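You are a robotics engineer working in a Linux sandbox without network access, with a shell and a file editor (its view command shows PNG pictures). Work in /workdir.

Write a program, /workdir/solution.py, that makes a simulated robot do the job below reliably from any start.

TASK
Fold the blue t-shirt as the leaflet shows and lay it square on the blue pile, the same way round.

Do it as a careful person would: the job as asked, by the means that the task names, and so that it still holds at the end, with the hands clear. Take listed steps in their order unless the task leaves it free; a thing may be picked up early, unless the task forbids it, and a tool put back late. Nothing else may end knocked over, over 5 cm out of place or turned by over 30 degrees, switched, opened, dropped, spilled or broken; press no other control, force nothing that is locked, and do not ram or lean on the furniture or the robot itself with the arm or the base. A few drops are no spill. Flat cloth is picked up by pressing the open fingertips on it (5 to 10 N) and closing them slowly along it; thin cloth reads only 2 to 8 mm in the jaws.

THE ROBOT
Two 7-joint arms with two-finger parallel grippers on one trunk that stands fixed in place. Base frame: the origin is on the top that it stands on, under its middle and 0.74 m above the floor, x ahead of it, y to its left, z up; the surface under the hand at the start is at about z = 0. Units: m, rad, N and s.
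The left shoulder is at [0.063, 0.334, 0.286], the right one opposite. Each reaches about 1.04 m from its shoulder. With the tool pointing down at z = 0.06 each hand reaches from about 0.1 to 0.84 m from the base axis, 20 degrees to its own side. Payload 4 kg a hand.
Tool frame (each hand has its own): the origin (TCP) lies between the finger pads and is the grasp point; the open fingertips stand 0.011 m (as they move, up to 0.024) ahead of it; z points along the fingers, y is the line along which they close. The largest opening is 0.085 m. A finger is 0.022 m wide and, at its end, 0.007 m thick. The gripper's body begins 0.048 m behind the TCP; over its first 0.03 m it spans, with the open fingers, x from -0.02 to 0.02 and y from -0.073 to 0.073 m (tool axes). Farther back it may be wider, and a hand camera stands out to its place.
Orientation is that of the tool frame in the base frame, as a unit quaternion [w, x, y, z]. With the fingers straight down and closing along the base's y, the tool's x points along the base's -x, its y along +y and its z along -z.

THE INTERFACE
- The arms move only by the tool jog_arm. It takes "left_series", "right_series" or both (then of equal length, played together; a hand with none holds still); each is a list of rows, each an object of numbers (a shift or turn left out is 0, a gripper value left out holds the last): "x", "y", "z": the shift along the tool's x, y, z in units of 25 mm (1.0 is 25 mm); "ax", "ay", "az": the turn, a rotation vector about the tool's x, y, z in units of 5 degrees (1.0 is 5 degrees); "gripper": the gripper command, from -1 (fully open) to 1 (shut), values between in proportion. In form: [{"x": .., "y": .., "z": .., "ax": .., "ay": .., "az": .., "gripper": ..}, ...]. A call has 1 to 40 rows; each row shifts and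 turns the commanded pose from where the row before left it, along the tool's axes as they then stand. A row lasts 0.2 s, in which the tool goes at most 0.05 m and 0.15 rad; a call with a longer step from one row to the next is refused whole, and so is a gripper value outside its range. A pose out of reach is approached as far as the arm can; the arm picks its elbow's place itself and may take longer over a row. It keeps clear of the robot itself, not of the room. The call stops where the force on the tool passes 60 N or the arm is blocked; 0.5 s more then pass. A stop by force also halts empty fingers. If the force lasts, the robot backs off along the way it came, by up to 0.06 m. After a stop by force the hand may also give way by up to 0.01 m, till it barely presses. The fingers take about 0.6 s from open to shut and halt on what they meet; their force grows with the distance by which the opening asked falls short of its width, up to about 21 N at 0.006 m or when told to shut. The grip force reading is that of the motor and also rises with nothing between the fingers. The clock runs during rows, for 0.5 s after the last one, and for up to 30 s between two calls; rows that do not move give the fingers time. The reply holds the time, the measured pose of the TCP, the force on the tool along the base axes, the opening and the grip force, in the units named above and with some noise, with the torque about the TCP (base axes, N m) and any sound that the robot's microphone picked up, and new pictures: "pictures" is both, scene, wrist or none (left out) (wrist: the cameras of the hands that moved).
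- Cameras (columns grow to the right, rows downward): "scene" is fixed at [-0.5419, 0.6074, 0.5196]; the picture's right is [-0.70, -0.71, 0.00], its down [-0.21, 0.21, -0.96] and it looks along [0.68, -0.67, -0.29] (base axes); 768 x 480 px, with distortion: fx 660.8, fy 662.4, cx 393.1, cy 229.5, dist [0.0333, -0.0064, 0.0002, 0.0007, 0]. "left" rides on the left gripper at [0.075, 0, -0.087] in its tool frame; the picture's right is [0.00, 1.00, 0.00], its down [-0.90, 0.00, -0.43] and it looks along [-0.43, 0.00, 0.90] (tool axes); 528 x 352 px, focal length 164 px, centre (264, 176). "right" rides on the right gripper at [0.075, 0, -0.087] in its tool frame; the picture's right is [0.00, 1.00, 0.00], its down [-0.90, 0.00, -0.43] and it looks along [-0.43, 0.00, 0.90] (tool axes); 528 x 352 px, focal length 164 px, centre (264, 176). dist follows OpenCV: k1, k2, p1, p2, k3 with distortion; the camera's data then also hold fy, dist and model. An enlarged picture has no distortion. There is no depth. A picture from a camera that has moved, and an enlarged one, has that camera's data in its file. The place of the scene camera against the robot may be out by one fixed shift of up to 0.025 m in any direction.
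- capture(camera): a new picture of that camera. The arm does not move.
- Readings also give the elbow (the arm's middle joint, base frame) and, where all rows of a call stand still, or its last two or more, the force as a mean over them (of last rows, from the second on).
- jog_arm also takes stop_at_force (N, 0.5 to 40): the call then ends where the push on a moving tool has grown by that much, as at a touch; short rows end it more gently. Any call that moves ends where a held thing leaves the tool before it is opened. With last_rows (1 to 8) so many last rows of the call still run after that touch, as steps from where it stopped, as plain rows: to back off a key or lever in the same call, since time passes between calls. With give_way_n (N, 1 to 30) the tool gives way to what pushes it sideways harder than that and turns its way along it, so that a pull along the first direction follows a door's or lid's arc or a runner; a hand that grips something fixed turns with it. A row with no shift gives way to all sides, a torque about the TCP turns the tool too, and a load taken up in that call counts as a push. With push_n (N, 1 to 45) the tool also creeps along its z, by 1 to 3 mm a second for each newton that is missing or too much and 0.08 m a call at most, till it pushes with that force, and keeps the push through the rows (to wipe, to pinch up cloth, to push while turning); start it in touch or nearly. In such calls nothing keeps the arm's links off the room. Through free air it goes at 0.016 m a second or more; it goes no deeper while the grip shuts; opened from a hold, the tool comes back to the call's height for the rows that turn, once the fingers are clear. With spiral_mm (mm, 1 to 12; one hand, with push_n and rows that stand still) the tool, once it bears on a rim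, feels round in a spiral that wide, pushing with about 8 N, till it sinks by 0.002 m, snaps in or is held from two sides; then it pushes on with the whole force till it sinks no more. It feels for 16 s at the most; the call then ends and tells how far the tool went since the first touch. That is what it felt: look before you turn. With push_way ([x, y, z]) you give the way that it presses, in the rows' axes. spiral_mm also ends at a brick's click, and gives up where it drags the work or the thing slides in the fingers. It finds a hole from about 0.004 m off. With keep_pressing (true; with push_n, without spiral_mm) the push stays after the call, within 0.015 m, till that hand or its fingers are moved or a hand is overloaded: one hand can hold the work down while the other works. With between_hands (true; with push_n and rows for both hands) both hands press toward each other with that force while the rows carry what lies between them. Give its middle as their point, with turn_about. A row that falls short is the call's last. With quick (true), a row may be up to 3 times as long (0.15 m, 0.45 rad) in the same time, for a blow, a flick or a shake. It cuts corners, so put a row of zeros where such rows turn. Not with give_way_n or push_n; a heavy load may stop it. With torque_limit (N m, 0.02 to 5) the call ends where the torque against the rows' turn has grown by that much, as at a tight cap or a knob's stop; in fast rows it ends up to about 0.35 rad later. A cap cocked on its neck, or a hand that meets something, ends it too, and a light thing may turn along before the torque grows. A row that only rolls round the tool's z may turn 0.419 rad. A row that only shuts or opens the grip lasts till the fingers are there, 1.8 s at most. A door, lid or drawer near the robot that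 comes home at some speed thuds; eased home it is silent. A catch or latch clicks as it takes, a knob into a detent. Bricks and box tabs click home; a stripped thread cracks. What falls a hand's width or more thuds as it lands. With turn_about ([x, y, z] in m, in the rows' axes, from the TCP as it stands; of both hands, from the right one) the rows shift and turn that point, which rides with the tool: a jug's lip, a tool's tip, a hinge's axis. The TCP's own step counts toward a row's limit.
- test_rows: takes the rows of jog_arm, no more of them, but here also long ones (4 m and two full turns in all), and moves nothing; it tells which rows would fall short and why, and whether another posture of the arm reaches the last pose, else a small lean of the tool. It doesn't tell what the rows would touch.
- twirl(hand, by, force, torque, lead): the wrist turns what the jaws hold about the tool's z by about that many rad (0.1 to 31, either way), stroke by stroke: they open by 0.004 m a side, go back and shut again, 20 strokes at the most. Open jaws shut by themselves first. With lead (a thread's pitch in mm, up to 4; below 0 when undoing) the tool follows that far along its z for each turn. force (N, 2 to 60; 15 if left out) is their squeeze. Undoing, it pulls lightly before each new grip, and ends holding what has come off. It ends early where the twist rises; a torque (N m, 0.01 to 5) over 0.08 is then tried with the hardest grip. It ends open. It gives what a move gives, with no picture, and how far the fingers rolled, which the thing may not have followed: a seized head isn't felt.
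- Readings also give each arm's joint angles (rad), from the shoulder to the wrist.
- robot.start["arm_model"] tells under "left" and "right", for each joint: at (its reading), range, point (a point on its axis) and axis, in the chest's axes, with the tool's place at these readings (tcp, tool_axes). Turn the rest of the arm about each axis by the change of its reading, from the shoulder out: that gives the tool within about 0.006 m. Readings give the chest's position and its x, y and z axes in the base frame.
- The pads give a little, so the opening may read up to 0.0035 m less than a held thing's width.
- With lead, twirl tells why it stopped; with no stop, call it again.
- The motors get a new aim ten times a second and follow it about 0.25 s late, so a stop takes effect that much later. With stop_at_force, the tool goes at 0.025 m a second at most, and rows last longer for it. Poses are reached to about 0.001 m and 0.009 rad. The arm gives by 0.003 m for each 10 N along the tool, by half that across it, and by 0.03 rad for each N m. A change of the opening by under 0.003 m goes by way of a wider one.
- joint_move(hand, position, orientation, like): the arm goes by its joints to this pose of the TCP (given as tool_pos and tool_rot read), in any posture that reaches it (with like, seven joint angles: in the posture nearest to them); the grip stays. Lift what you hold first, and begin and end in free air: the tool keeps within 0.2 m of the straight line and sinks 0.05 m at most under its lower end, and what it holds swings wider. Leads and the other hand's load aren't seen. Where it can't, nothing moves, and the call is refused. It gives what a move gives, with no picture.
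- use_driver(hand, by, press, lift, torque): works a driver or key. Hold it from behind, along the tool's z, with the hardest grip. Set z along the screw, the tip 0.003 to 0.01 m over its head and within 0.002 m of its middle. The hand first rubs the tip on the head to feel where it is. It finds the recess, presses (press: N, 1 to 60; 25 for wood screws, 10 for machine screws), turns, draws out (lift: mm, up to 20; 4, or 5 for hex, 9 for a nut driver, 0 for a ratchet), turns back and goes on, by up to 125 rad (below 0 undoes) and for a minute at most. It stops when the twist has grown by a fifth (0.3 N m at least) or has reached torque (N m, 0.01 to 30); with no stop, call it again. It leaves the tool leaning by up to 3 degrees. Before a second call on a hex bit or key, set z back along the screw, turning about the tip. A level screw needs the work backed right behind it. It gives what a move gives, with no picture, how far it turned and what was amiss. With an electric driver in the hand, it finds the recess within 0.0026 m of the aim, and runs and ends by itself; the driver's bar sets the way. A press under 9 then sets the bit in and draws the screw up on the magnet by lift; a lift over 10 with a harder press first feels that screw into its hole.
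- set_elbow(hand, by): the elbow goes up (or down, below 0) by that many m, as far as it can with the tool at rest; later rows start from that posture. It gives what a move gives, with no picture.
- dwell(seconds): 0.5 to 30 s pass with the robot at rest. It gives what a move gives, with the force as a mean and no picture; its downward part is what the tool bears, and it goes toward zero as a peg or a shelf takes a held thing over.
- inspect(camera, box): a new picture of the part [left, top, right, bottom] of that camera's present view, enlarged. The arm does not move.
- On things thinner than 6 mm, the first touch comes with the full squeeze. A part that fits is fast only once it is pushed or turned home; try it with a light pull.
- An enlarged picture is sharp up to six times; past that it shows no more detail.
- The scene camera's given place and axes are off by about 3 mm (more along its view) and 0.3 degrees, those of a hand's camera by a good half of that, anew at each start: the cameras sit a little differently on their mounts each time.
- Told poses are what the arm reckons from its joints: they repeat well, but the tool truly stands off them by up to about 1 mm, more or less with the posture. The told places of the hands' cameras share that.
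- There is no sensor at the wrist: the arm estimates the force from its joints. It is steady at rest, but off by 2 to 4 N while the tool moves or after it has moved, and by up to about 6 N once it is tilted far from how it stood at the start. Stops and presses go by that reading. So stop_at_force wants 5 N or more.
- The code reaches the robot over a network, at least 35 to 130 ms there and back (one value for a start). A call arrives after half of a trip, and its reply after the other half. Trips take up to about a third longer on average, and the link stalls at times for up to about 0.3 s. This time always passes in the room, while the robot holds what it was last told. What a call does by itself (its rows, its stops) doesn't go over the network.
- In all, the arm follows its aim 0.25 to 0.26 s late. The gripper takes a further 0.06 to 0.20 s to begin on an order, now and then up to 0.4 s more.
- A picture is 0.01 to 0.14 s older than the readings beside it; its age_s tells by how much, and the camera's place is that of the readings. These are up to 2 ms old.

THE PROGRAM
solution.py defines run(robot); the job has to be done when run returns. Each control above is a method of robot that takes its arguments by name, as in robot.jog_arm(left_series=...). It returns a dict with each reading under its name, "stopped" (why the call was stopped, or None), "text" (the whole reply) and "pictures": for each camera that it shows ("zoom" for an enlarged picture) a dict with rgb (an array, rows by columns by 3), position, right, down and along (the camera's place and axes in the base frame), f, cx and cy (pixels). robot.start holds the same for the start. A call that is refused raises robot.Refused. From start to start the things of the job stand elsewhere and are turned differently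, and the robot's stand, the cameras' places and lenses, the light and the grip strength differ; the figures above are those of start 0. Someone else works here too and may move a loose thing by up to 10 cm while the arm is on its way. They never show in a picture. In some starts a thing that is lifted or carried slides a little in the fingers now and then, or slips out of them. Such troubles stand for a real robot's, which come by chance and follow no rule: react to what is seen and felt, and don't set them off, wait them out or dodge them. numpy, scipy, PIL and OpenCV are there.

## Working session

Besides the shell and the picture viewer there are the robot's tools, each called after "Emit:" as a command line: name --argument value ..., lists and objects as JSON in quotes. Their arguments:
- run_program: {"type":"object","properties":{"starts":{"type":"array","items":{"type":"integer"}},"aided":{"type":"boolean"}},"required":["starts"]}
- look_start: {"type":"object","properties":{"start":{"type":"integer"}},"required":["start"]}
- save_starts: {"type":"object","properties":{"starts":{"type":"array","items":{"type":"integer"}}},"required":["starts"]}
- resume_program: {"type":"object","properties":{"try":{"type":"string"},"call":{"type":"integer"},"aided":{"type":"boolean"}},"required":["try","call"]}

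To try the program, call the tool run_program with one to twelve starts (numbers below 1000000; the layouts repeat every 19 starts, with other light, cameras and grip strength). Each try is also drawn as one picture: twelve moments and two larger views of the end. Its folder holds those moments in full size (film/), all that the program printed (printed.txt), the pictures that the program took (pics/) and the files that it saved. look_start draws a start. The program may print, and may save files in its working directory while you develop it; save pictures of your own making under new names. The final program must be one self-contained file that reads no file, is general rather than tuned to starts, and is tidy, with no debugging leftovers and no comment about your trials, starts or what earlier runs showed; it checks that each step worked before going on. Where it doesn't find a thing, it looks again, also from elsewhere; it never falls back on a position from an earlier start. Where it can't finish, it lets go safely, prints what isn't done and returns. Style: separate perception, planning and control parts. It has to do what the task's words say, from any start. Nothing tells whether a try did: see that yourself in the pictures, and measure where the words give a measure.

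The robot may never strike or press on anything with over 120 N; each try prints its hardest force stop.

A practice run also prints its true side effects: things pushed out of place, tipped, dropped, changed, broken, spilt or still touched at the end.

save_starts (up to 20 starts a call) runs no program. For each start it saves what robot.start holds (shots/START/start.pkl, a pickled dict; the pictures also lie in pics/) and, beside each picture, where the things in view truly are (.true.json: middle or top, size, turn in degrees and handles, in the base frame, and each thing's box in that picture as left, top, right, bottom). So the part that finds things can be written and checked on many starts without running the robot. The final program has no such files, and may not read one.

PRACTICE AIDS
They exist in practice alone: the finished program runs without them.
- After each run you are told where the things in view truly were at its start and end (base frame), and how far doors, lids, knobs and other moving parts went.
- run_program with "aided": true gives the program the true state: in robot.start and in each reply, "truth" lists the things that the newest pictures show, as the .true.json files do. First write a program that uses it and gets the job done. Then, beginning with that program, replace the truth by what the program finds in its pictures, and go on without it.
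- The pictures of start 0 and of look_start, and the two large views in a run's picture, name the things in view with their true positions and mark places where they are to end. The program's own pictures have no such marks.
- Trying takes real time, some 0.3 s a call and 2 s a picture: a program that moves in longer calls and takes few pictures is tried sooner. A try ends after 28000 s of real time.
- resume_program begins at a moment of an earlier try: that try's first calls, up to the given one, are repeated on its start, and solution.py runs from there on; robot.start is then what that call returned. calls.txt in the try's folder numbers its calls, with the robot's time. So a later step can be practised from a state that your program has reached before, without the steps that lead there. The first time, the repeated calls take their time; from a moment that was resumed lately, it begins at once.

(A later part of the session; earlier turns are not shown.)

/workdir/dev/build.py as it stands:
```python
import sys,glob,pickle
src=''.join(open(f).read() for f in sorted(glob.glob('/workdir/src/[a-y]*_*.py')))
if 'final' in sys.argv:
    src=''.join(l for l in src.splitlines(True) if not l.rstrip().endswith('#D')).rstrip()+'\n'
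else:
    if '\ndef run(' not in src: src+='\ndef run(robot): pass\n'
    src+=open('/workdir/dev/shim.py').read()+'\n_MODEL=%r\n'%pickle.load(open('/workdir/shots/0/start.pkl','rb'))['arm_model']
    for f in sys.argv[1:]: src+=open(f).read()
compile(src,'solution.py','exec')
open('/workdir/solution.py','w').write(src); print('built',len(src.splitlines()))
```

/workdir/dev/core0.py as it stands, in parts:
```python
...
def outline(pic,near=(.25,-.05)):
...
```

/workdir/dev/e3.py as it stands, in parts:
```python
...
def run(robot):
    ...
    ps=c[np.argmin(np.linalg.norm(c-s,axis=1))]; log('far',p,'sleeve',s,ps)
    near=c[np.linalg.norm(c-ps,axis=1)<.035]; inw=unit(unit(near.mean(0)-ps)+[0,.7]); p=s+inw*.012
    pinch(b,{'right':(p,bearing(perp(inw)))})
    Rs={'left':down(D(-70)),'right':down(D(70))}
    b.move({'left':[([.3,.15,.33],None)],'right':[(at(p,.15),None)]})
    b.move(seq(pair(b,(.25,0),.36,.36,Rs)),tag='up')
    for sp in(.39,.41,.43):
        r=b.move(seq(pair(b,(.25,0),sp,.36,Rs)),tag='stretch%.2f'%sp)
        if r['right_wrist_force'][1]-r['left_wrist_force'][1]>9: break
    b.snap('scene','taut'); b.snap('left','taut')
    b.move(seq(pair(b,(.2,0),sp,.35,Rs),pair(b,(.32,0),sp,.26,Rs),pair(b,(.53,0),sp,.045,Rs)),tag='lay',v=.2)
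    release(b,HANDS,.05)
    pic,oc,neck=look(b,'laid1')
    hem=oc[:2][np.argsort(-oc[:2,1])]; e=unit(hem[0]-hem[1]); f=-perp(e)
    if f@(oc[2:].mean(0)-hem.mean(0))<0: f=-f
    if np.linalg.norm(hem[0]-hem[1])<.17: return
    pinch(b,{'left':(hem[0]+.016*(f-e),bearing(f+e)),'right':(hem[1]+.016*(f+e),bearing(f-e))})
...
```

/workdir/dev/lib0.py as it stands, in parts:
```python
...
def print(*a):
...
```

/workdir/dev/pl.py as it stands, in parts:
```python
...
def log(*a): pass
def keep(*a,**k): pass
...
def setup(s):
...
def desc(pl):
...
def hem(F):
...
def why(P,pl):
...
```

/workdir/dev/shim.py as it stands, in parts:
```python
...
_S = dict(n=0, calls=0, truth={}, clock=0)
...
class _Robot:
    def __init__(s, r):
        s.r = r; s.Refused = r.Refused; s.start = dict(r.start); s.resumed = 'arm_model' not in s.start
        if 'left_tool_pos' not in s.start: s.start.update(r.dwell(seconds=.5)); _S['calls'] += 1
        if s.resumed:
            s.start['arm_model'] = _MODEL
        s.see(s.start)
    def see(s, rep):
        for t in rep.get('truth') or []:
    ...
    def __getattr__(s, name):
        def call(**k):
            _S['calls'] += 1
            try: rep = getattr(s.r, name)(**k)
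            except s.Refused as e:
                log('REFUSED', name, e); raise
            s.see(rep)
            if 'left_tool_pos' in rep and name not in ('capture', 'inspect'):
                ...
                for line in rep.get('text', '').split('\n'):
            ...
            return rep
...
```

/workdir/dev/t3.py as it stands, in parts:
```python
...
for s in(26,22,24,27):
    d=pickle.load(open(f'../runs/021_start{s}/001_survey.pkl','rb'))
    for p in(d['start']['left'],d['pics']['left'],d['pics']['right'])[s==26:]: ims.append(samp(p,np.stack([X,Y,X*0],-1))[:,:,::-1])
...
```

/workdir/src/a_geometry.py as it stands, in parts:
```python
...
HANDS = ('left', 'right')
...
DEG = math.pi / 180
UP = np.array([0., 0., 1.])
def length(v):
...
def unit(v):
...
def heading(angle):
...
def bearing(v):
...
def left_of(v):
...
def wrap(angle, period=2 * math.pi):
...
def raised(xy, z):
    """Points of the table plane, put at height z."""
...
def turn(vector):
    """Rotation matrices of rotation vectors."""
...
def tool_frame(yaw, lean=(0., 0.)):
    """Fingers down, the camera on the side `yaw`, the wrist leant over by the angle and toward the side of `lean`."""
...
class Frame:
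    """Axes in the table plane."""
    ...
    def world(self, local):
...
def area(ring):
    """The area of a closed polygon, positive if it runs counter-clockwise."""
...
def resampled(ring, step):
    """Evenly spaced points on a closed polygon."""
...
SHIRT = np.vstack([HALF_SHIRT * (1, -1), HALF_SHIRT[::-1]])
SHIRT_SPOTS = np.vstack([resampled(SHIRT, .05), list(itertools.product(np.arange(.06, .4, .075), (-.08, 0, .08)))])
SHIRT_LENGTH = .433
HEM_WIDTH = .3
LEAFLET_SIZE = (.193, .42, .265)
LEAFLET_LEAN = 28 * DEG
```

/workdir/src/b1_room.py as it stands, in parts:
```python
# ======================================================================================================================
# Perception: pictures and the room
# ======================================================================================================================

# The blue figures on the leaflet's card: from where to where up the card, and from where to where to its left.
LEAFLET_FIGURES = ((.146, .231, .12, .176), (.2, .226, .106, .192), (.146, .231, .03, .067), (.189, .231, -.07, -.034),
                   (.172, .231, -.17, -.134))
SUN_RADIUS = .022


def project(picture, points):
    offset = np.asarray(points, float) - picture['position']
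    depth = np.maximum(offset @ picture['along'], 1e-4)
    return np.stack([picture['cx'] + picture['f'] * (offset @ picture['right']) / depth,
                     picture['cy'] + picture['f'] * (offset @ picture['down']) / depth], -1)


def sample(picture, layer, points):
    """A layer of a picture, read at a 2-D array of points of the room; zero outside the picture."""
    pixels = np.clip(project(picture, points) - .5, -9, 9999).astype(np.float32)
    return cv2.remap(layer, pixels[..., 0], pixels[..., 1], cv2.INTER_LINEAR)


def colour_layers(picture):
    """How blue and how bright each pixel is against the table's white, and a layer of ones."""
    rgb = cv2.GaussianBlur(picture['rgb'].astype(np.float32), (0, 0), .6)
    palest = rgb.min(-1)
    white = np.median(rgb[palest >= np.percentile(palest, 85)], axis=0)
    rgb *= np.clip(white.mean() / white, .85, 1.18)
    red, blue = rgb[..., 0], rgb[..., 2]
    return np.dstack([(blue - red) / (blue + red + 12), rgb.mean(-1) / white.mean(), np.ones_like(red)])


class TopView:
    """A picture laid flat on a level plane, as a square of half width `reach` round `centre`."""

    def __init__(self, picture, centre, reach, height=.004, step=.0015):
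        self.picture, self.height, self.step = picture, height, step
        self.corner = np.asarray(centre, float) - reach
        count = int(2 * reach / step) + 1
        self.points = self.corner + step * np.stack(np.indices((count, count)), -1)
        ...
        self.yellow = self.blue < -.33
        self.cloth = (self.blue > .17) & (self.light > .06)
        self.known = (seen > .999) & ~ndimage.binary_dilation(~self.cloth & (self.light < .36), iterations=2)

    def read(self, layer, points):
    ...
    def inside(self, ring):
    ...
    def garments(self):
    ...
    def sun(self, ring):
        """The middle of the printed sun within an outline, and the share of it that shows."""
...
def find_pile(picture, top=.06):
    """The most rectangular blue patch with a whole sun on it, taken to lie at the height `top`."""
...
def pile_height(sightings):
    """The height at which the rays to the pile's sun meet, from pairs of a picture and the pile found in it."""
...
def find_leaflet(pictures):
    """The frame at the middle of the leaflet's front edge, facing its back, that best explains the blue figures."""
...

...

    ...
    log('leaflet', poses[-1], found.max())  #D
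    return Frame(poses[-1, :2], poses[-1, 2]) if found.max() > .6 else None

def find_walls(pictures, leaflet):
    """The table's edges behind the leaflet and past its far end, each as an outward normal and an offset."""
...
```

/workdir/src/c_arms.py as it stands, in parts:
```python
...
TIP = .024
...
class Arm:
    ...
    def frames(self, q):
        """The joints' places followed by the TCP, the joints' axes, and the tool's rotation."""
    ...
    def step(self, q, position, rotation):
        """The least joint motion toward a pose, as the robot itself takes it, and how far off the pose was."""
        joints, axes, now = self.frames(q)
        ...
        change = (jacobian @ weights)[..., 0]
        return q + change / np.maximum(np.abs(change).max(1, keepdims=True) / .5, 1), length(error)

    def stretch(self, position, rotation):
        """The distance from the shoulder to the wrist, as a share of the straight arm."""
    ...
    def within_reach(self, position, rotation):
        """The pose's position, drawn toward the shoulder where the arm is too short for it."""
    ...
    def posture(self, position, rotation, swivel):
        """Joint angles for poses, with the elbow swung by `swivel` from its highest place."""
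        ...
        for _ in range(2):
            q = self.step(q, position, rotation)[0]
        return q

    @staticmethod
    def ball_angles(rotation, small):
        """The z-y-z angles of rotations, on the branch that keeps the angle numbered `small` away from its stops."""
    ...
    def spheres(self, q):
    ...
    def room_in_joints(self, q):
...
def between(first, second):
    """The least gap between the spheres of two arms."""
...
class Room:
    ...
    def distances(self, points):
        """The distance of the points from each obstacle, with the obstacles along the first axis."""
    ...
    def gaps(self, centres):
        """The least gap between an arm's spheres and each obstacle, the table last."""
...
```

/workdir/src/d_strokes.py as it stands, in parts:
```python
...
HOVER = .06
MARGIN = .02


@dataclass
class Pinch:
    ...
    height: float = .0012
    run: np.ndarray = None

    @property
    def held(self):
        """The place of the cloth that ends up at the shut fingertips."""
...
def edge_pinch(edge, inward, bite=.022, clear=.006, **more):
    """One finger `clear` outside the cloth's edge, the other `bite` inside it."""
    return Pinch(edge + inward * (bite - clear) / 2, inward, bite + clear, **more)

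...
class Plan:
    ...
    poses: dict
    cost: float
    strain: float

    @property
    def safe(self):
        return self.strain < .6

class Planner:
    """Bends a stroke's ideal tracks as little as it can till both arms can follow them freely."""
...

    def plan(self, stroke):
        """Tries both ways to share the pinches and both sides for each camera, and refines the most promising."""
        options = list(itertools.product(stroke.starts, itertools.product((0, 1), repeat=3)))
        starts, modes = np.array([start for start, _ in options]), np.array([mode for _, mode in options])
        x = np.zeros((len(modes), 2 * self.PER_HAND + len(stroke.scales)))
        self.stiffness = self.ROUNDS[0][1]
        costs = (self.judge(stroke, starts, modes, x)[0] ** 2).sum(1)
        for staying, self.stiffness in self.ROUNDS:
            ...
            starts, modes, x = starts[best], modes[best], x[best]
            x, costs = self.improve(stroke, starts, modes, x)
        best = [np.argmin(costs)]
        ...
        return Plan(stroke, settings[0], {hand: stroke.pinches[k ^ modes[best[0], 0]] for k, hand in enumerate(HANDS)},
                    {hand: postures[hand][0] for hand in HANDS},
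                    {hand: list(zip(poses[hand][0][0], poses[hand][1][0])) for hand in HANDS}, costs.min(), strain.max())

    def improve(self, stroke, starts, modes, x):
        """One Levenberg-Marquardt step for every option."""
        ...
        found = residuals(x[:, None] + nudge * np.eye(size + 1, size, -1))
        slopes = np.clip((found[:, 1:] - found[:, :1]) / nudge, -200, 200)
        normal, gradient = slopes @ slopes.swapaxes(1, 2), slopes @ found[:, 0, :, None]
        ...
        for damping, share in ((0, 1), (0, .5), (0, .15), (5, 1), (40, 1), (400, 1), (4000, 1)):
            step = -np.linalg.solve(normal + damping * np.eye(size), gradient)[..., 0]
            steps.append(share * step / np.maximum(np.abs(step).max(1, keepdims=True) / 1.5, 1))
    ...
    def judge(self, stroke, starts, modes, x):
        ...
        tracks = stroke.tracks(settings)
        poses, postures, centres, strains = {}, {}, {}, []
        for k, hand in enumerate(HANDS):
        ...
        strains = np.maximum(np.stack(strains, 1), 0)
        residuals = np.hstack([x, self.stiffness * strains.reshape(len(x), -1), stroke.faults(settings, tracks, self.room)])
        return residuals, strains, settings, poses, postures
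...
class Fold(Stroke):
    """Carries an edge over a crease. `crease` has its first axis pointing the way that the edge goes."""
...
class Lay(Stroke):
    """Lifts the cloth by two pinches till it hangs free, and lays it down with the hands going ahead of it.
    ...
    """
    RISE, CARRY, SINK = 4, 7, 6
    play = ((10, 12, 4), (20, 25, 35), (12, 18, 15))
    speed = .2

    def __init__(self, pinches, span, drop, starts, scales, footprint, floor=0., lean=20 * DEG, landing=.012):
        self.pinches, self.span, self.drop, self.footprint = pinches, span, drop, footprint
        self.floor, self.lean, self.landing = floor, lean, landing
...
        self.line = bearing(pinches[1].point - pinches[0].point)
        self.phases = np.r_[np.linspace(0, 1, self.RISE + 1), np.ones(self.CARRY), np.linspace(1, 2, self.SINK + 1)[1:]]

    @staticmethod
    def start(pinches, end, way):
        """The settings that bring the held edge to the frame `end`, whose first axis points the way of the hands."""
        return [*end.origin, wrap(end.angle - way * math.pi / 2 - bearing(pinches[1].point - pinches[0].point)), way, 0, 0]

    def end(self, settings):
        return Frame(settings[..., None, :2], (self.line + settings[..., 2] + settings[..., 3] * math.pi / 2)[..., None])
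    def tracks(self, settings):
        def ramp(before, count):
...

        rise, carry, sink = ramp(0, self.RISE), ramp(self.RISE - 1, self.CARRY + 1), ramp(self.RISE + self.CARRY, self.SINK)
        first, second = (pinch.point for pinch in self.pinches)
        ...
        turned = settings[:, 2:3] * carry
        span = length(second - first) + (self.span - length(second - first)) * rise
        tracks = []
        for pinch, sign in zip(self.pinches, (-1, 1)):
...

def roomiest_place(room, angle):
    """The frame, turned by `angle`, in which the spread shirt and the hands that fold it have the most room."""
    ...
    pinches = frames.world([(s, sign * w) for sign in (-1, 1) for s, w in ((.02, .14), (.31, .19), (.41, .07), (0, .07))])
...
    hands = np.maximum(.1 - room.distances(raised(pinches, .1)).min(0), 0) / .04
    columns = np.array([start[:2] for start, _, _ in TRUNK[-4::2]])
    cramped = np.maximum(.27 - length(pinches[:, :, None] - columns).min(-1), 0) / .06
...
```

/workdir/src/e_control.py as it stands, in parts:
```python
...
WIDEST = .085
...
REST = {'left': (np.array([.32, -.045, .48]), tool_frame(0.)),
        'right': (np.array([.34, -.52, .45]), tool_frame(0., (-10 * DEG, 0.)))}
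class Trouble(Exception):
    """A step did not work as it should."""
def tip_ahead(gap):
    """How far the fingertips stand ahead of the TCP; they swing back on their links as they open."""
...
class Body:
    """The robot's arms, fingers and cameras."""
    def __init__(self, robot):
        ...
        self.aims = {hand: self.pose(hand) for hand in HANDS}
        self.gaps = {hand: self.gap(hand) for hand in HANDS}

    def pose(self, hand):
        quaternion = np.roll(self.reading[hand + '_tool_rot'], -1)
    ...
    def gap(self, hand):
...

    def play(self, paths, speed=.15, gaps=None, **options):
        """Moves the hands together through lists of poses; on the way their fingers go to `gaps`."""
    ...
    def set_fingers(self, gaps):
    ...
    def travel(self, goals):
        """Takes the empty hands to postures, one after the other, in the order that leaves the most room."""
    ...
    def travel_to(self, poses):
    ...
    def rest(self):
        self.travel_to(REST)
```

```bash
cd /workdir; sed -i 's/if found.max() > .6 else None/if found.max() > .8 else None/' src/b1_room.py
cat > src/b2_shirt.py <<'E'
# ======================================================================================================================
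# Perception: the shirt
# ======================================================================================================================

OUTLINE_STEP = .003


class Cloth:
    """The shirt's outline in a top view."""

    def __init__(self, view, ring):
        self.view = view
        self.outline = resampled(ndimage.gaussian_filter1d(ring, 1.5, axis=0, mode='wrap'), OUTLINE_STEP)
        self.inward = left_of(unit(np.roll(self.outline, -3, 0) - np.roll(self.outline, 3, 0)))
        self.mask = view.inside(ring)
        self.middle = view.points[self.mask].mean(0)
        self.area = area(self.outline)
        self.sun, self.print_showing = view.sun(ring)
        self.tree = cKDTree(self.outline)

    def edge(self, point, outward, width=.022):
        """The point of the line through `point` at which a finger coming in against `outward` first meets the cloth."""
        local = Frame(point, bearing(outward)).local(self.outline)
        ahead = local[np.abs(local[:, 1]) < width / 2, 0]
        return point + outward * (ahead.max() if len(ahead) else 0.)

    def tips(self):
        """The outline's outermost points, each with the way from it into the cloth."""
        tips = []
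        for outward in heading(np.arange(0, 360, 10) * DEG):
            tip = self.outline[np.argmax(self.outline @ outward)]
            if all(length(tip - other) > .02 for other, _ in tips):
                near = self.view.points[self.mask & (length(self.view.points - tip) < .035)]
                inward = unit(near.mean(0) - tip)
                around = self.outline[length(self.outline - tip) < .02]
                tips.append((around[np.argmin(around @ inward)], inward))
        return tips


def shadow_of(view, corners):
    """The cells of a top view that a convex body with these corners hides."""
    eye = view.picture['position']
    flat = eye[:2] + (corners[:, :2] - eye[:2]) * ((eye[2] - view.height) / np.maximum(eye[2] - corners[:, 2], .02))[:, None]
    return view.inside(cv2.convexHull(flat.astype(np.float32))[:, 0])


def find_cloth(picture, room):
    """The largest blue patch on the table that is neither the pile nor the leaflet."""
    view = TopView(picture, (.25, -.05), .5)
    square = np.array(list(itertools.product((-.5, .5), repeat=2)))
    pile = room.pile.frame.world(square * (room.pile.size + .02))
    view.cloth &= ~shadow_of(view, np.vstack([raised(pile, 0.), raised(pile, room.pile.top)]))
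    up, side = (square * (.14, LEAFLET_SIZE[1]) + (.19, 0)).T
    figures = raised(room.leaflet.world(np.stack([up * math.sin(LEAFLET_LEAN), side], -1)), up * math.cos(LEAFLET_LEAN))
    view.cloth &= ~shadow_of(view, figures)
    rings = view.garments()
    return Cloth(view, max(rings, key=area)) if rings else None


def shirt_outline(left=1., right=1.):
    """Points and inward normals of the shirt's outline without the sleeves, its sides folded in to the given half widths."""
    ring = resampled(np.clip(resampled(SHIRT, .002), (0, -right), (1, left)), .01)
    inward = left_of(unit(np.roll(ring, -1, 0) - np.roll(ring, 1, 0)))
    body = (np.abs(ring[:, 1]) < .135) | (ring[:, 0] < .22)
    return ring[body], inward[body]


def fit_shirt(cloth, model, guesses=None):
    """The frame that lays a model outline on the cloth's outline, and how far each of its points stays off."""
    points, normals = model
    if guesses is None:
        guesses = [Frame(cloth.middle - SHIRT_LENGTH / 2 * heading(angle), angle) for angle in np.arange(0, 360, 20) * DEG]
    tree = cKDTree(np.hstack([cloth.outline, .02 * cloth.inward]))
    fits = []
    for frame in guesses:
        for tolerance in np.geomspace(.04, .008, 14):
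            placed, facing = frame.world(points), frame.world(normals) - frame.origin
            misses, nearest = tree.query(np.hstack([placed, .02 * facing]))
            weights = 1 / (1 + (misses / tolerance) ** 2)
            slopes = np.column_stack([facing, (left_of(placed - frame.origin) * facing).sum(1)]) * weights[:, None]
            change = np.linalg.lstsq(slopes, ((cloth.outline[nearest] - placed) * facing).sum(1) * weights, rcond=None)[0]
            frame = Frame(frame.origin + change[:2], frame.angle + change[2])
        fits.append((np.minimum(misses, .025).mean(), frame, cloth.tree.query(frame.world(points))[0]))
    return min(fits, key=lambda fit: fit[0])[1:]


E
python - <<'E'
f='src/d_strokes.py'; s=open(f).read()
s=s.replace('''    run: np.ndarray = None

''','''    run: np.ndarray = None
    edge: np.ndarray = None

''').replace("inward, bite + clear, **more)","inward, bite + clear, edge=edge, **more)")
s=s.replace('''    cost: float
    strain: float
''','''    cost: float
    strain: float
    mode: np.ndarray
    freedom: np.ndarray
''')
s=s.replace('''    def plan(self, stroke):
        """Tries both ways to share the pinches and both sides for each camera, and refines the most promising."""
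        options = list(itertools.product(stroke.starts, itertools.product((0, 1), repeat=3)))
''','''    def plan(self, stroke, begun=None):
        """Tries both ways to share the pinches and both sides for each camera, and refines the most promising.

        With the plan `begun`, the hands keep the hold that they took in it.
        """
        options = list(itertools.product(stroke.starts, [begun.mode] if begun else itertools.product((0, 1), repeat=3)))
''')
s=s.replace('''        self.stiffness = self.ROUNDS[0][1]
''','''        free = np.ones(x.shape[1])
        if begun:
            x += begun.freedom
            free[:4] = free[self.PER_HAND:self.PER_HAND + 4] = 0
        self.stiffness = self.ROUNDS[0][1]
''').replace("self.improve(stroke, starts, modes, x)","self.improve(stroke, starts, modes, x, free)").replace("def improve(self, stroke, starts, modes, x):","def improve(self, stroke, starts, modes, x, free):")
s=s.replace("/ nudge, -200, 200)","/ nudge, -200, 200) * free[:, None]").replace("normal + damping * np.eye(size)","normal + np.diag(damping + 1 - free)")
s=s.replace(''' for hand in HANDS}, costs.min(), strain.max())''',''' for hand in HANDS},
                    costs.min(), strain.max(), modes[best[0]], x[best[0]])''')
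a=s.index("        poses, postures, centres, strains = {}, {}, {}, []"); b=s.index("        residuals = np.hstack([x,")
s=s[:a]+'''        poses, firsts = {}, {}
        for k, hand in enumerate(HANDS):
            own = x[:, k * self.PER_HAND:(k + 1) * self.PER_HAND]
            position, rotation = poses[hand] = self.hand_poses(stroke, tracks, modes[:, 0] ^ k, modes[:, 1 + k], own[:, 1:])
            firsts[hand] = self.arms[hand].posture(position[:, 0], rotation[:, 0], .6 * own[:, 0])
        postures, strains = self.follow(firsts, poses)
'''+s[b:]
s=s.replace('''    @staticmethod
    def hand_poses(''','''    def follow(self, firsts, poses):
        """The postures in which the arms follow batches of poses, and the strains on the way."""
        postures, centres, strains = {}, {}, []
        for hand in HANDS:
            arm, (position, rotation) = self.arms[hand], poses[hand]
            aim, q = arm.within_reach(position, rotation), [firsts[hand]]
            for t in range(1, aim.shape[1]):
                nearer = (q[-1] + arm.step(q[-1], aim[:, t], rotation[:, t])) / 2
                for _ in range(2):
                    nearer = arm.step(nearer, aim[:, t], rotation[:, t])
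                q.append(nearer)
            q = postures[hand] = np.stack(q, 1)
            centres[hand] = arm.spheres(q)
            strains += [*(1 - self.room.gaps(centres[hand]) / MARGIN), *np.moveaxis(1 - arm.room_in_joints(q) / .08, -1, 0),
                        (arm.stretch(position, rotation) - .982) / .02]
        strains.append(1 - between(centres['left'], centres['right']) / MARGIN)
        return postures, np.maximum(np.stack(strains, 1), 0)

    def is_free(self, postures, paths):
        """Whether the hands can go from these postures through these lists of poses; a hand without one stays."""
        count, poses = max(map(len, paths.values())), {}
        for hand in HANDS:
            now = self.arms[hand].pose(postures[hand])
            poses[hand] = [np.array(part)[None] for part in zip(now, *paths.get(hand, [now] * count))]
        strains = self.follow({hand: postures[hand][None] for hand in HANDS}, poses)[1]
        return bool(np.all(strains <= np.maximum(strains[..., :1] + .1, SAFE_STRAIN)))

    @staticmethod
    def hand_poses(''').replace("self.strain < .6","self.strain < SAFE_STRAIN").replace("MARGIN = .02\n","MARGIN = .02\nSAFE_STRAIN = .65\n")
# lay: late stretch
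s=s.replace("RISE, CARRY, SINK = 4, 7, 6","RISE, CARRY, SINK = 4, 8, 6")
s=s.replace("ramp(self.RISE - 1, self.CARRY + 1)","ramp(self.RISE - 1, self.CARRY)")
s=s.replace("        span = length(second - first) + (self.span - length(second - first)) * rise\n","        spread = ramp(self.RISE + self.CARRY - 1, 1) if self.feels_span else rise\n        span = length(second - first) + (self.span - length(second - first)) * spread\n")
s=s.replace("    speed = .2\n","    speed = .22\n    feels_span = False\n")
s=s.replace('''    def __init__(self, pinches, span, drop, starts, scales, footprint, floor=0., lean=20 * DEG, landing=.012):
''','''    def __init__(self, pinches, span, drop, ends, ways, scales, footprint=None, floor=0., lean=20 * DEG, landing=.012):
''')
s=s.replace('''        self.starts, self.scales = np.array(starts, float), np.r_[scales, 0, .12, .12]
        self.line = bearing(pinches[1].point - pinches[0].point)
''','''        self.line = bearing(pinches[1].point - pinches[0].point)
        starts = [[*end.origin, wrap(end.angle - way * math.pi / 2 - self.line) + round_trip, way, 0, 0]
                  for end in ends for way in ways for round_trip in (0, -2 * math.pi, 2 * math.pi)]
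        self.starts = np.array([start for start in starts if abs(start[2]) < 230 * DEG])
        self.scales = np.r_[scales, 0, .12, .12]
''')
a=s.index("    @staticmethod\n    def start("); b=s.index("    def end(self, settings)")
s=s[:a]+s[b:]
s=s.replace('''def roomiest_place(''','''class Shake(Lay):
    """A lay from two tips of crumpled cloth; the hands find by feel how far apart they can go."""
    play = ((25, 14, 5), (35, 25, 35), (25, 20, 20))
    feels_span = True

    def __init__(self, pinches, span, place):
        drop = SHIRT_LENGTH
        footprint = np.array([(-back * drop, side * (span - back * .08)) for back in np.linspace(0, 1, 6)
                              for side in np.linspace(-.5, .5, 5)])
        ends = [Frame(place.world((SHIRT_LENGTH / 2, 0)) + drop / 2 * heading(angle), angle)
                for angle in (place.angle, place.angle + math.pi)]
        super().__init__(pinches, span, drop, ends, (1, -1), (.04, .04, .3), footprint, landing=.02)


def roomiest_place(''')
s+='''# ======================================================================================================================
# Planning: the leaflet's steps as strokes
# ======================================================================================================================

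HALF_WIDTH = .09
WAIST = .205
PAIR = .068


def side_fold(frame, side, edge=None):
    """Folds in the side toward `side` of the frame's second axis. `edge` finds the cloth's edge; without it, it is ideal."""
    outward = side * frame.across
    spots = frame.world([(.025, side * .15), (.31, side * .19)])
    pinches = [edge_pinch(edge(spot, outward) if edge else spot, -outward) for spot in spots]
    return Fold(pinches, Frame(frame.world((0, side * HALF_WIDTH)), bearing(-outward)), 25 * DEG, .012, .004)


def hem_fold(frame, edge=None):
    spots = frame.world([(0, -PAIR), (0, PAIR)])
    pinches = [edge_pinch(edge(spot, -frame.along) if edge else spot, frame.along, height=.0025) for spot in spots]
    return Fold(pinches, Frame(frame.world((WAIST, 0)), frame.angle), 35 * DEG, .022, .004)


def turn_over(frame, pile, edge=None):
    spots = frame.world([(.415, -PAIR), (.415, PAIR)])
    pinches = [edge_pinch(edge(spot, frame.along) if edge else spot, -frame.along, .028, height=.003) for spot in spots]
    end = Frame(pile.frame.world((.062, 0)), pile.frame.angle)
    return Lay(pinches, 2 * PAIR + .006, .185, [end], (1,), (.008, .008, .04), None, pile.top, 30 * DEG, .018)


def hem_lay(corners, face_up, place):
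    """Lays the shirt face down on `place` by its hem. `corners` follow the outline counter-clockwise."""
    pinches = [edge_pinch(corner.point + .016 * corner.run, corner.inward, run=corner.run) for corner in corners[::-1]]
    end = Frame(place.world((.022, 0)), place.angle + math.pi)
    return Lay(pinches, HEM_WIDTH - .035, SHIRT_LENGTH - .015, [end], (-1 if face_up else 1,), (.006, .006, .03))


def choose_place(planner):
    """Where to spread the shirt so that all of its folds and the way to the pile suit the arms."""
    room, places = planner.room, []
    around = room.pile.frame.angle + math.pi
    options = sorted((roomiest_place(room, around + turned) for turned in np.arange(-40, 141, 10) * DEG), key=lambda o: o[1])
    for place, cost in options[:7]:
        for stroke in (side_fold(place, -1), side_fold(place, 1), hem_fold(place), turn_over(place, room.pile)):
            if places and cost > min(places)[0]:
                break
            plan = planner.plan(stroke)
            cost += plan.cost + 30 * plan.strain
        places.append((cost, len(places), place))
        log('place', round(place.angle / DEG), place.world((.216, 0)), cost)  #D
    return min(places)[2]


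'''
open(f,'w').write(s)
f='src/c_arms.py'; s=open(f).read()
s=s.replace(", as the robot itself takes it, and how far off the pose was.",", as the robot itself takes it.").replace(" / .5, 1), length(error)"," / .5, 1)").replace("self.step(q, position, rotation)[0]","self.step(q, position, rotation)")
open(f,'w').write(s)
E
cat > src/b3_hem.py <<'E'
@dataclass
class HemCorner:
    """A corner of the hem: its place, the way along the hem from it, and the way across the hem into the cloth."""
    point: np.ndarray
    run: np.ndarray
    inward: np.ndarray


E
cat > src/f_job.py <<'E'
# ======================================================================================================================
# The job
# ======================================================================================================================

class Job:
    def __init__(self, robot):
        self.body = Body(robot)
        self.room = self.body.room
        self.planner = Planner(self.body.arms, self.room)
        self.place = None

    # Looking

    def survey(self):
        body, room = self.body, self.room
        pictures = [body.robot.start['pictures'][hand] for hand in HANDS]
        body.rest()
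        pictures += [body.picture(hand) for hand in HANDS]
        for hand, lean in (('right', (-25, 0)), ('left', (-25, 0)), ('right', (0, 25)), ('left', (0, -25)), (None, None)):
            room.leaflet = find_leaflet(pictures)
            sightings = [(picture, pile) for picture in pictures if (pile := find_pile(picture))]
            if room.leaflet and sightings:
                break
            if not hand:
                raise Trouble('the leaflet or the pile is nowhere to be seen')
            position, rotation = body.aims[hand]
            body.play({hand: [(position - .05 * UP, turn(raised(left_of(np.array(lean) * DEG), 0.)) @ rotation)]})
            pictures.append(body.picture(hand))
            body.play({hand: [(position, rotation)]})
        room.pile, room.walls = sightings[-1][1], find_walls(pictures, room.leaflet)
        picture = self.over_pile()
        if pile := find_pile(picture):
            room.pile = find_pile(picture, pile_height(sightings + [(picture, pile)]) + .003) or pile
        log('pile', room.pile)  #D
        self.place = choose_place(self.planner)
        log('STATE', [(n.tolist(), float(o)) for n, o in room.walls], *[(f.origin.tolist(), float(f.angle)) for f in (room.leaflet, room.pile.frame, self.place)], room.pile.size.tolist(), room.pile.top)  #D
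        keep('room', pics=pictures + [picture], state=(room.walls, *[(f.origin, f.angle) for f in (room.leaflet, room.pile.frame, self.place)], room.pile.size, room.pile.top))  #D

    def over_pile(self):
        """A picture of the pile from straight above."""
        middle = self.room.pile.frame.origin
        outward = unit(middle - self.body.arms['right'].shoulder[:2])
        self.body.travel_to({'right': (raised(middle - .06 * outward, .33), tool_frame(bearing(outward))), 'left': REST['left']})
        return self.body.close_up('right', raised(middle, self.room.pile.top), .19)

    def look(self):
        self.body.rest()
        for reach in (.3, None):
            picture = self.body.close_up('left', (.27, -.06, 0), reach) if reach else self.body.picture('left')
            cloth = find_cloth(picture, self.room)
            if cloth and (not reach or cloth.view.read(cloth.view.seen, cloth.outline - .006 * cloth.inward).min() > .5):
                keep('look', pic=picture)  #D
                return cloth
        raise Trouble('the shirt is nowhere to be seen')

    # Handling

    def plan(self, stroke, begun=None):
        plan = self.planner.plan(stroke, begun)
        log('PLAN', type(stroke).__name__, 'cost %.1f strain %.2f' % (plan.cost, plan.strain), plan.mode, plan.settings, [[round(math.degrees(math.acos(-plan.poses[h][i][1][2, 2]))) for i in (1, len(plan.poses[h]) // 2, -2)] for h in HANDS])  #D
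        return plan

    def take_hold(self, plan, cloth):
        """Pinches with both hands, after a last look from close by. Gives the hands' shifts from the planned pinches."""
        body = self.body
        if not plan.safe:
            raise Trouble('the arms have no room for the next move')
        body.travel({hand: plan.postures[hand][0] for hand in HANDS})
        body.play({hand: plan.poses[hand][:1] for hand in HANDS}, gaps={hand: plan.pinches[hand].gap for hand in HANDS})
        shifts, paths = {}, {}
        for hand, pinch in plan.pinches.items():
            picture = body.picture(hand)
            keep('hover', pic=picture, point=pinch.point, inward=pinch.inward, gap=pinch.gap)  #D
            shift = edge_shift(picture, cloth, pinch.edge, pinch.inward)
            if shift is None:
                raise Trouble('the shirt has moved')
            position, rotation = plan.poses[hand][1]
            shifts[hand] = raised(shift * pinch.inward, 0.)
            position = position + shifts[hand] + UP * (tip_ahead(pinch.gap) - TIP + .35 * pinch.gap * abs(rotation[2, 1]))
            paths[hand] = [(position - back * rotation[:, 2], rotation) for back in (.03, .012, .004, 0)]
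        body.play(paths, .2)
        body.set_fingers(dict.fromkeys(HANDS, 0.))
        if min(body.gap(hand) for hand in HANDS) < .001:
            raise Trouble('a pinch came up empty')
        return shifts

    def release(self, plan):
        self.body.set_fingers(dict.fromkeys(HANDS, plan.stroke.opening))
        self.body.play({hand: plan.poses[hand][-1:] for hand in HANDS})

    def perform(self, stroke, cloth):
        plan = self.plan(stroke)
        self.take_hold(plan, cloth)
        self.body.play({hand: plan.poses[hand][2:-1] for hand in HANDS}, stroke.speed)
        keep('held', pic=self.body.picture('right'))  #D
        self.release(plan)
        return plan

    def shake_out(self, cloth):
        """Takes the cloth by two tips far apart, draws it just taut in the air and lays it out."""
        body, plans = self.body, []
        pairs = sorted(itertools.combinations(cloth.tips(), 2), key=lambda pair: -length(pair[0][0] - pair[1][0]))
        for pair in pairs[:6]:
            apart = length(pair[0][0] - pair[1][0])
            pinches = [edge_pinch(*tip, .028, height=.002) for tip in pair]
            plan = self.plan(Shake(pinches, max(apart, .33), self.place))
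            plans.append((plan.cost + 1000 * (not plan.safe) - 1000 * apart, len(plans), plan))
            if plan.safe and plan.cost < 30:
                break
        plan = min(plans)[2]
        self.take_hold(plan, cloth)
        hanging = Lay.RISE + Lay.CARRY + 1
        body.play({hand: plan.poses[hand][2:hanging] for hand in HANDS}, plan.stroke.speed)
        stroke = Shake(plan.stroke.pinches, self.feel_span(), self.place)
        stroke.starts = (plan.settings - plan.freedom[-len(stroke.scales):] * stroke.scales)[None]
        plan = self.plan(stroke, plan)
        keep('taut', pic=body.picture('scene'))  #D
        if not plan.safe:
            raise Trouble('the arms have no room to lay the shirt out')
        body.play({hand: plan.poses[hand][hanging:-1] for hand in HANDS}, stroke.speed)
        self.release(plan)
        return plan

    def feel_span(self):
        """Moves the hands apart till the cloth pulls on them. Gives the span at which it was still slack."""
        body, pulls = self.body, []
        while True:
            tips = [body.aims[hand][0] + TIP * body.aims[hand][1][:, 2] for hand in HANDS]
            span, line = length(tips[0] - tips[1]), unit(tips[0] - tips[1])
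            paths = {hand: [(body.aims[hand][0] + sign * .012 * line, body.aims[hand][1])] for hand, sign in zip(HANDS, (1, -1))}
            if span > .45 or not self.planner.is_free(body.postures(), paths):
                return span
            body.play(paths)
            pulls.append(np.subtract(body.reading['right_wrist_force'], body.reading['left_wrist_force']) @ line / 2)
            log('pull', span + .024, pulls[-1])  #D
            if pulls[-1] > min(min(pulls), 2.) + 3.:
                return span - .012

    def hem_corners(self, cloth):
        return None

    def do(self):
        self.survey()
        frame = self.spread()
        self.fold(frame)

    def spread(self):
        for _ in range(4):
            cloth = self.look()
            frame, misses = fit_shirt(cloth, shirt_outline())
            log('fit', round(frame.angle / DEG), frame.origin, np.percentile(misses, (50, 80, 90, 100)), 'area', cloth.area, 'sun', cloth.print_showing)  #D
            if np.percentile(misses, 90) < .02 and cloth.print_showing < .1:
                return frame
            corners = self.hem_corners(cloth)
            if corners:
                self.perform(hem_lay(corners, cloth.print_showing > .1, self.place), cloth)
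            else:
                self.shake_out(cloth)
        raise Trouble('the shirt will not lie flat')

    def fold(self, frame):
        widths = {1: 1., -1: 1.}
        cloth = self.look()
        for side in (1, -1):
            self.perform(side_fold(frame, side, cloth.edge), cloth)
            widths[side] = HALF_WIDTH
            cloth = self.look()
            frame, misses = fit_shirt(cloth, shirt_outline(widths[1], widths[-1]), [frame])
            log('fit', round(frame.angle / DEG), frame.origin, np.percentile(misses, (50, 80, 90, 100)))  #D
        self.perform(hem_fold(frame, cloth.edge), cloth)
        cloth = self.look()
        self.perform(turn_over(frame, self.room.pile, cloth.edge), cloth)
        keep('final', pic=self.over_pile())  #D


def run(robot):
    Job(robot).do()
E
cat >> src/b2_shirt.py <<'E'
def edge_shift(picture, cloth, edge, inward):
    """How far further in the cloth's edge lies, seen from close by; None if the cloth no longer lies as it did."""
    view = TopView(picture, edge, .06, step=.001)
    agreement = ((cloth.view.read(cloth.mask, view.points) > .5) == (view.cloth | view.yellow))[view.known].mean()
    depth, side = np.moveaxis(Frame(edge, bearing(inward)).local(view.points), -1, 0)
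    met = depth[ndimage.binary_opening(view.cloth, iterations=2) & (np.abs(side) < .011) & (np.abs(depth) < .03)]
    log('hover agree', agreement, met.min() if len(met) else None)  #D
    if agreement < .75 or not len(met):
        return None
    return float(np.clip(met.min(), -.012, .012))


E
python - <<'E'
f='/workdir/src/b1_room.py'; s=open(f).read()
s=s.replace("        self.known = (seen > .999) &","        self.seen = seen > .999\n        self.known = self.seen &")
open(f,'w').write(s)
f='/workdir/src/e_control.py'; s=open(f).read()
s=s.replace('''    def play(self''','''    def close_up(self, hand, point, reach):
        """An enlarged picture of what lies within about `reach` of a point."""
        mount, (position, rotation) = self.mounts[hand], self.pose(hand)
        camera = dict(mount, **{name: rotation @ mount[name] for name in ('right', 'down', 'along')},
                      position=position + rotation @ mount['position'])
        pixels = project(camera, point + reach * raised(heading(np.arange(12) * 30 * DEG), 0.))
        whole = np.array(mount['rgb'].shape[1::-1])
        size = whole * min((np.ptp(pixels, axis=0) / whole).max(), 1)
        corner = np.clip((pixels.min(0) + pixels.max(0) - size) / 2, 0, whole - size)
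        return self.picture(hand, np.r_[corner, corner + size].astype(int).tolist())

    def mount(self, hand, picture):
        """A picture's camera data in the axes of its hand."""
        position, rotation = self.pose(hand)
        return dict(picture, **{name: picture[name] @ rotation for name in ('right', 'down', 'along')},
                    position=(picture['position'] - position) @ rotation)

    def play(self''',1)
s=s.replace('''        self.gaps = {hand: self.gap(hand) for hand in HANDS}
''','''        self.gaps = {hand: self.gap(hand) for hand in HANDS}
        self.mounts = {hand: self.mount(hand, robot.start['pictures'][hand]) for hand in HANDS}
''')
s=s.replace('''        self.travel_to(REST)
''','''        self.travel_to(REST)
        if self.gaps['left'] < .08:
            self.set_fingers(dict.fromkeys(HANDS, WIDEST))
''')
open(f,'w').write(s)
f='/workdir/dev/shim.py'; s=open(f).read()
s=s.replace("            s.start['arm_model'] = _MODEL\n","            s.start['arm_model'] = _MODEL\n            s.start['pictures'] = {h: r.capture(camera=h)['pictures'][h] for h in HANDS}; _S['calls'] += 2\n")
s=s.replace("                log('REFUSED', name, e); raise","                _S['calls'] -= 1; log('REFUSED', name, e); raise")
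open(f,'w').write(s)
E
cat > dev/x_truthhem.py <<'E'
def _hem(self,cloth):
    t=_S['truth']['blue t-shirt']; oc=np.array(t['own_corners'])[:2,:2]
    if cloth.area>.05:
        keep('tiles',pics=[self.body.close_up('left',raised(p,0.),.1) for p in resampled(cloth.outline,.1)[::2]])
    d,i=cloth.tree.query(oc)
    if d.max()>.025 or length(oc[0]-oc[1])<.17: return None
    n=len(cloth.outline); O=cloth.outline
    sharp=length((np.roll(O,6,0)+np.roll(O,-6,0))/2-O)
    i=[(k-8+np.argmax(sharp[(k+np.arange(-8,9))%n]))%n for k in i]
    if (i[1]-i[0])%n>n/2: i=i[::-1]
    out=[]
    for k,sg in zip(i,(1,-1)):
        run=unit(O[(k+sg*16)%n]-O[(k+sg*3)%n]); out.append(HemCorner(O[k],run,sg*left_of(run)))
    return out
Job.hem_corners=_hem
E
python dev/build.py dev/x_truthhem.py
cat > dev/t5.py <<'E'
from pl import *
import pl
pl.log=lambda *a:print('   ',*[np.round(x,2) if not isinstance(x,str) else x for x in a],end='')
ims=[]
for s in map(int,sys.argv[1:]):
    d=pickle.load(open(f'../runs/021_start{s}/001_survey.pkl','rb')); st,arms,room=setup(s%19); t=time.time()
    ps=[d['start'][h] for h in HANDS]+[d['pics'][h] for h in('left','right','pile')]
    room.walls=find_walls(ps,room.leaflet); P=Planner(arms,room); place=choose_place(P); print('\n',s,round(place.angle/DEG),time.time()-t)
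    cloth=find_cloth(d['pics']['zoom'],room)
    pairs = sorted(itertools.combinations(cloth.tips(), 2), key=lambda pair: -length(pair[0][0] - pair[1][0]))
    for pair in pairs[:3]:
        apart = length(pair[0][0] - pair[1][0]);pinches = [edge_pinch(*tip, .028, height=.002) for tip in pair]
        p=P.plan(Shake(pinches,.33,place)); print('%.3f'%apart,desc(p),p.stroke.end(p.settings).angle/DEG)
E
cd dev; export OMP_NUM_THREADS=1; (python t5.py 22 47 > /tmp/o1 &  python t5.py 27 24 > /tmp/o2; wait); cat /tmp/o1 /tmp/o2 | sed 's/  */ /g'
```

```text
built 1325
 wall 397.85 [1. 0.] 0.59 wall 123.16 [ 0. -1.] 0.88 place 241 [0.31 0.09] 1145.91 place 251 [0.33 0.12] 926.44 place 231 [0.3 0.05] 1154.44 place 261 [0.34 0.17] 830.07 place 271 [0.35 0.24] 940.98 place 221 [0.29 0.02] 1569.78 place 181 [0.31 0. ] 1387.0
 22 261 28.64325785636902
0.265 cost 4.9 strain 0.07 l@[0.118 0.002] yaw 4 tilt [14, 7, 21] r@[ 0.201 -0.227] yaw 18 tilt [16, 41, 18] [ 0.303 -0.06 1.104 -1. 0.015 0.026] [-96.797]
0.262 cost 4.2 strain 0.08 l@[0.118 0.002] yaw 4 tilt [14, 6, 21] r@[ 0.206 -0.226] yaw 64 tilt [16, 40, 20] [ 0.306 -0.056 1.084 1. 0.003 0. ] [263.269]
0.249 cost 8.3 strain 0.03 l@[0.118 0.002] yaw 2 tilt [14, 7, 23] r@[ 0.127 -0.225] yaw 10 tilt [28, 41, 21] [ 0.301 -0.059 1.355 -1. 0.007 -0.004] [-99.993]
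 wall 291.68 [0.67 0.74] 0.45 wall 171.91 [ 0.74 -0.67] 1.01 place 300 [ 0.26 -0.25] 141.15 place 350 [ 0.12 -0.05] 1128.1 place 230 [0.17 0.01] 1113.07 place 170 [ 0.1 -0.05] 1124.53 place 190 [0.1 0.05] 267.03 place 250 [ 0.24 -0.07] 85.0 place 290 [ 0.28 -0.25] 229.88
 47 250 15.86635684967041
0.258 cost 0.7 strain 0.01 l@[ 0.004 -0.118] yaw-117 tilt [0, 0, 16] r@[ 0.237 -0.159] yaw 71 tilt [3, 9, 20] [ 0.159 -0.261 -0.217 -1. 0.002 -0.002] [-112.591]
0.258 cost 0.8 strain 0.01 l@[ 0.004 -0.118] yaw-117 tilt [0, 0, 17] r@[ 0.24 -0.147] yaw -66 tilt [1, 11, 21] [ 0.159 -0.259 -0.275 1. 0.015 0.017] [247.182]
0.242 cost 12.4 strain 0.25 l@[ 0.037 -0.233] yaw -25 tilt [23, 29, 25] r@[ 0.24 -0.147] yaw 112 tilt [2, 8, 20] [ 0.138 -0.267 -0.697 1. 0.031 -0. ] [-106.948]
 wall 300.54 [0.7 0.71] 0.46 wall 196.46 [ 0.71 -0.7 ] 1.02 place 297 [ 0.27 -0.25] 100.31 place 357 [ 0.12 -0.03] 325.14 place 367 [0.12 0.04] 1271.91 place 257 [ 0.24 -0.06] 58.81 place 307 [ 0.25 -0.25] 66.56 place 227 [0.17 0. ] 1129.29 place 347 [ 0.11 -0.05] 1159.58
 27 257 14.53201937675476
0.262 cost 1.9 strain 0.05 l@[ 0.134 -0.068] yaw 37 tilt [7, 0, 10] r@[ 0.357 -0.162] yaw -79 tilt [0, 10, 20] [ 0.178 -0.247 0.082 1. -0.016 0.009] [251.798]
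0.245 cost 1.9 strain 0.03 l@[ 0.134 -0.068] yaw 34 tilt [7, 1, 12] r@[ 0.302 -0.215] yaw 39 tilt [0, 12, 20] [ 0.172 -0.254 0.403 -1. 0.004 0.001] [-108.045]
0.242 cost 1.3 strain 0.01 l@[ 0.138 -0.184] yaw -83 tilt [2, 5, 22] r@[ 0.357 -0.162] yaw 100 tilt [0, 9, 20] [ 0.174 -0.255 -0.404 1. -0.013 0.008] [-107.465]
 wall 584.74 [0.71 0.71] 0.46 wall 199.86 [ 0.71 -0.71] 0.99 place 296 [ 0.3 -0.02] 44.25 place 306 [0.31 0. ] 47.22 place 286 [ 0.28 -0.03] 30.25 place 216 [ 0.29 -0.03] 73.57 place 346 [ 0.28 -0.05] 31.56 place 336 [ 0.27 -0.09] 134.6 place 276 [ 0.28 -0.04] 32.66
 24 286 20.418588161468506
0.262 cost 3.7 strain 0.03 l@[ 0.338 -0.145] yaw 98 tilt [0, 22, 14] r@[ 0.098 -0.117] yaw 61 tilt [8, 9, 4] [ 0.204 0.159 0.266 -1. 0.001 0. ] [98.67]
0.244 cost 2.7 strain 0.03 l@[ 0.299 -0.21 ] yaw-132 tilt [2, 21, 12] r@[ 0.098 -0.117] yaw 64 tilt [8, 5, 11] [0.202 0.169 0.657 1. 0.002 0.002] [103.013]
0.243 cost 5.8 strain 0.05 l@[ 0.134 -0.23 ] yaw -60 tilt [11, 21, 23] r@[ 0.338 -0.145] yaw -77 tilt [1, 16, 15] [ 0.304 -0.207 0.037 1. 0.007 0.002] [-65.117]
```

```bash
cd /workdir; python - <<'E'
f='src/d_strokes.py'; s=open(f).read()
s=s.replace('''        ends = [Frame(place.world((SHIRT_LENGTH / 2, 0)) + drop / 2 * heading(angle), angle)
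                for angle in (place.angle, place.angle + math.pi)]
        super().__init__(pinches, span, drop, ends,''','''        end = Frame(place.world((drop, 0)), place.angle)
        super().__init__(pinches, span, drop, [end],''')
s=s.replace('''    cloth = np.maximum(.02 - room.distances(raised(frames.world(SHIRT_SPOTS), .02)).min(0), 0) / .02
''','''    cloth = np.maximum(.02 - room.distances(raised(frames.world(SHIRT_SPOTS), .02)).min(0), 0)
    cloth /= np.where(np.abs(SHIRT_SPOTS[:, 1]) > .18, .025, .01)
''')
open(f,'w').write(s)
E
cat > dev/t6.py <<'E'
from pl import *
for s in (3,11,10):
  st,arms,room=setup(s); room.walls[1]=(room.walls[1][0],.85); P=Planner(arms,room)
  for ang in (240,260,285):
    F,c=roomiest_place(room,ang*DEG)
    for sc,det in(((.008,.008,.04),0),((.008,.008,.04),.12),((.02,.02,.1),.12)):
        S=turn_over(F,room.pile); S.scales[:3]=sc; S.starts[:,4]=det
        pl=P.plan(S); print(s,ang,sc[0],det,'%.0f %.2f'%(pl.cost,pl.strain),(pl.settings-S.starts[0])[:3],desc(pl).split('tilt')[1][:14],why(P,pl)[:100])
E
cd dev; python t6.py
```

```text
3 240 0.008 0 940 3.45 [-0.005 -0.019  0.095]  [10, 34, 41]  l:trunk-49@10 l:far0.990@19 r:trunk-4@8 r:q4 0.08@6 arms-9@11
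3 240 0.008 0.12 41 0.35 [-0.002 -0.033  0.111]  [9, 36, 37] r l:trunk13@16 l:far0.983@17 arms20@1
3 240 0.02 0.12 16 0.10 [-0.    -0.036  0.158]  [10, 41, 35]  l:trunk18@16 l:far0.983@17 arms20@1
3 260 0.008 0 658 2.05 [-0.001 -0.025  0.023]  [9, 34, 38] r l:trunk-19@9 l:far0.987@16 r:trunk-21@8 r:q4 0.06@6 r:q6 0.08@12 arms-10@10
3 260 0.008 0.12 42 0.39 [-0.002 -0.033  0.102]  [11, 36, 36]  l:trunk12@16 l:far0.983@16 arms19@15
3 260 0.02 0.12 16 0.14 [-0.    -0.036  0.152]  [11, 39, 36]  l:trunk17@16 l:far0.982@17 arms20@1
3 285 0.008 0 50 0.40 [ 0.002 -0.035  0.108]  [11, 45, 49]  l:trunk12@15 l:far0.983@15 r:wall019@0 r:leaf19@2 arms19@2
3 285 0.008 0.12 50 0.42 [ 0.001 -0.035  0.108]  [11, 45, 49]  l:trunk12@15 l:far0.983@12 r:wall019@0 r:leaf18@2 arms19@2
3 285 0.02 0.12 22 0.21 [ 0.004 -0.036  0.151]  [11, 50, 47]  l:trunk16@15 l:far0.983@12 r:wall020@0 r:leaf19@1 arms19@2
11 240 0.008 0 394 1.52 [ 0.008 -0.072  0.151]  [5, 37, 51] r l:trunk-10@15 l:pile11@19 l:q7 0.05@13 l:far0.990@12 r:q4 0.08@4 r:q7 0.08@1 arms18@2
11 240 0.008 0.12 76 0.63 [ 0.012 -0.034  0.056]  [11, 46, 39]  l:trunk7@14 l:far0.985@12 arms17@2
11 240 0.02 0.12 27 0.43 [ 0.03  -0.034  0.083]  [10, 44, 40]  l:trunk11@14 l:far0.984@12 arms19@1
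11 260 0.008 0 81 0.89 [ 0.015 -0.026  0.032]  [10, 39, 32]  l:trunk2@14 l:far0.987@12 arms20@1
11 260 0.008 0.12 55 0.42 [ 0.017 -0.035  0.065]  [11, 43, 33]  l:trunk12@14 l:far0.984@12 arms18@1
11 260 0.02 0.12 24 0.22 [ 0.029 -0.044  0.137]  [11, 49, 41]  l:trunk16@14 l:far0.983@12 arms20@1
11 285 0.008 0 60 0.44 [ 0.033 -0.028  0.003]  [11, 43, 37]  l:trunk11@14 l:far0.984@12 r:wall020@0 arms19@1
11 285 0.008 0.12 58 0.36 [ 0.031 -0.032  0.002]  [11, 45, 40]  l:trunk13@14 l:far0.984@12 r:wall020@0 arms19@12
11 285 0.02 0.12 24 0.11 [ 0.053 -0.02   0.098]  [10, 50, 36]  l:trunk18@14 l:far0.983@12 r:wall019@0 arms19@1
10 240 0.008 0 31 0.49 [ 0.005 -0.012  0.031]  [15, 46, 43]  l:trunk10@14 l:far0.984@12 r:leaf20@0 arms20@1
10 240 0.008 0.12 35 0.59 [ 0.005 -0.012  0.028]  [15, 46, 44]  l:trunk8@14 l:far0.985@12 r:leaf20@0 arms19@1
10 240 0.02 0.12 18 0.13 [ 0.005 -0.028  0.136]  [15, 39, 43]  l:trunk17@14 l:far0.983@12 r:leaf20@0 arms19@1
10 260 0.008 0 44 0.43 [ 0.023 -0.019  0.007]  [11, 43, 41]  l:trunk11@14 l:far0.985@12 r:leaf19@6 arms20@1
10 260 0.008 0.12 35 0.31 [ 0.006 -0.014  0.038]  [20, 50, 46]  l:trunk14@14 l:q4 0.07@4 l:far0.984@12 arms19@1
10 260 0.02 0.12 24 0.22 [ 0.034 -0.016  0.071]  [11, 48, 39]  l:trunk16@14 l:far0.983@12 arms20@1
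10 285 0.008 0 39 0.24 [ 0.008 -0.015  0.022]  [14, 46, 43]  l:trunk15@14 l:leaf15@1 l:far0.983@12 r:wall020@0 r:leaf17@5 arms20@1
10 285 0.008 0.12 51 0.39 [ 0.016 -0.021  0.027]  [15, 43, 44]  l:trunk12@14 l:leaf18@1 l:far0.983@12 r:wall020@0 r:leaf15@7 arms20@1
10 285 0.02 0.12 39 0.27 [ 0.048 -0.017  0.081]  [15, 46, 40]  l:trunk18@14 l:leaf15@1 l:far0.983@12 r:wall020@0 r:leaf15@7 arms20@1
```

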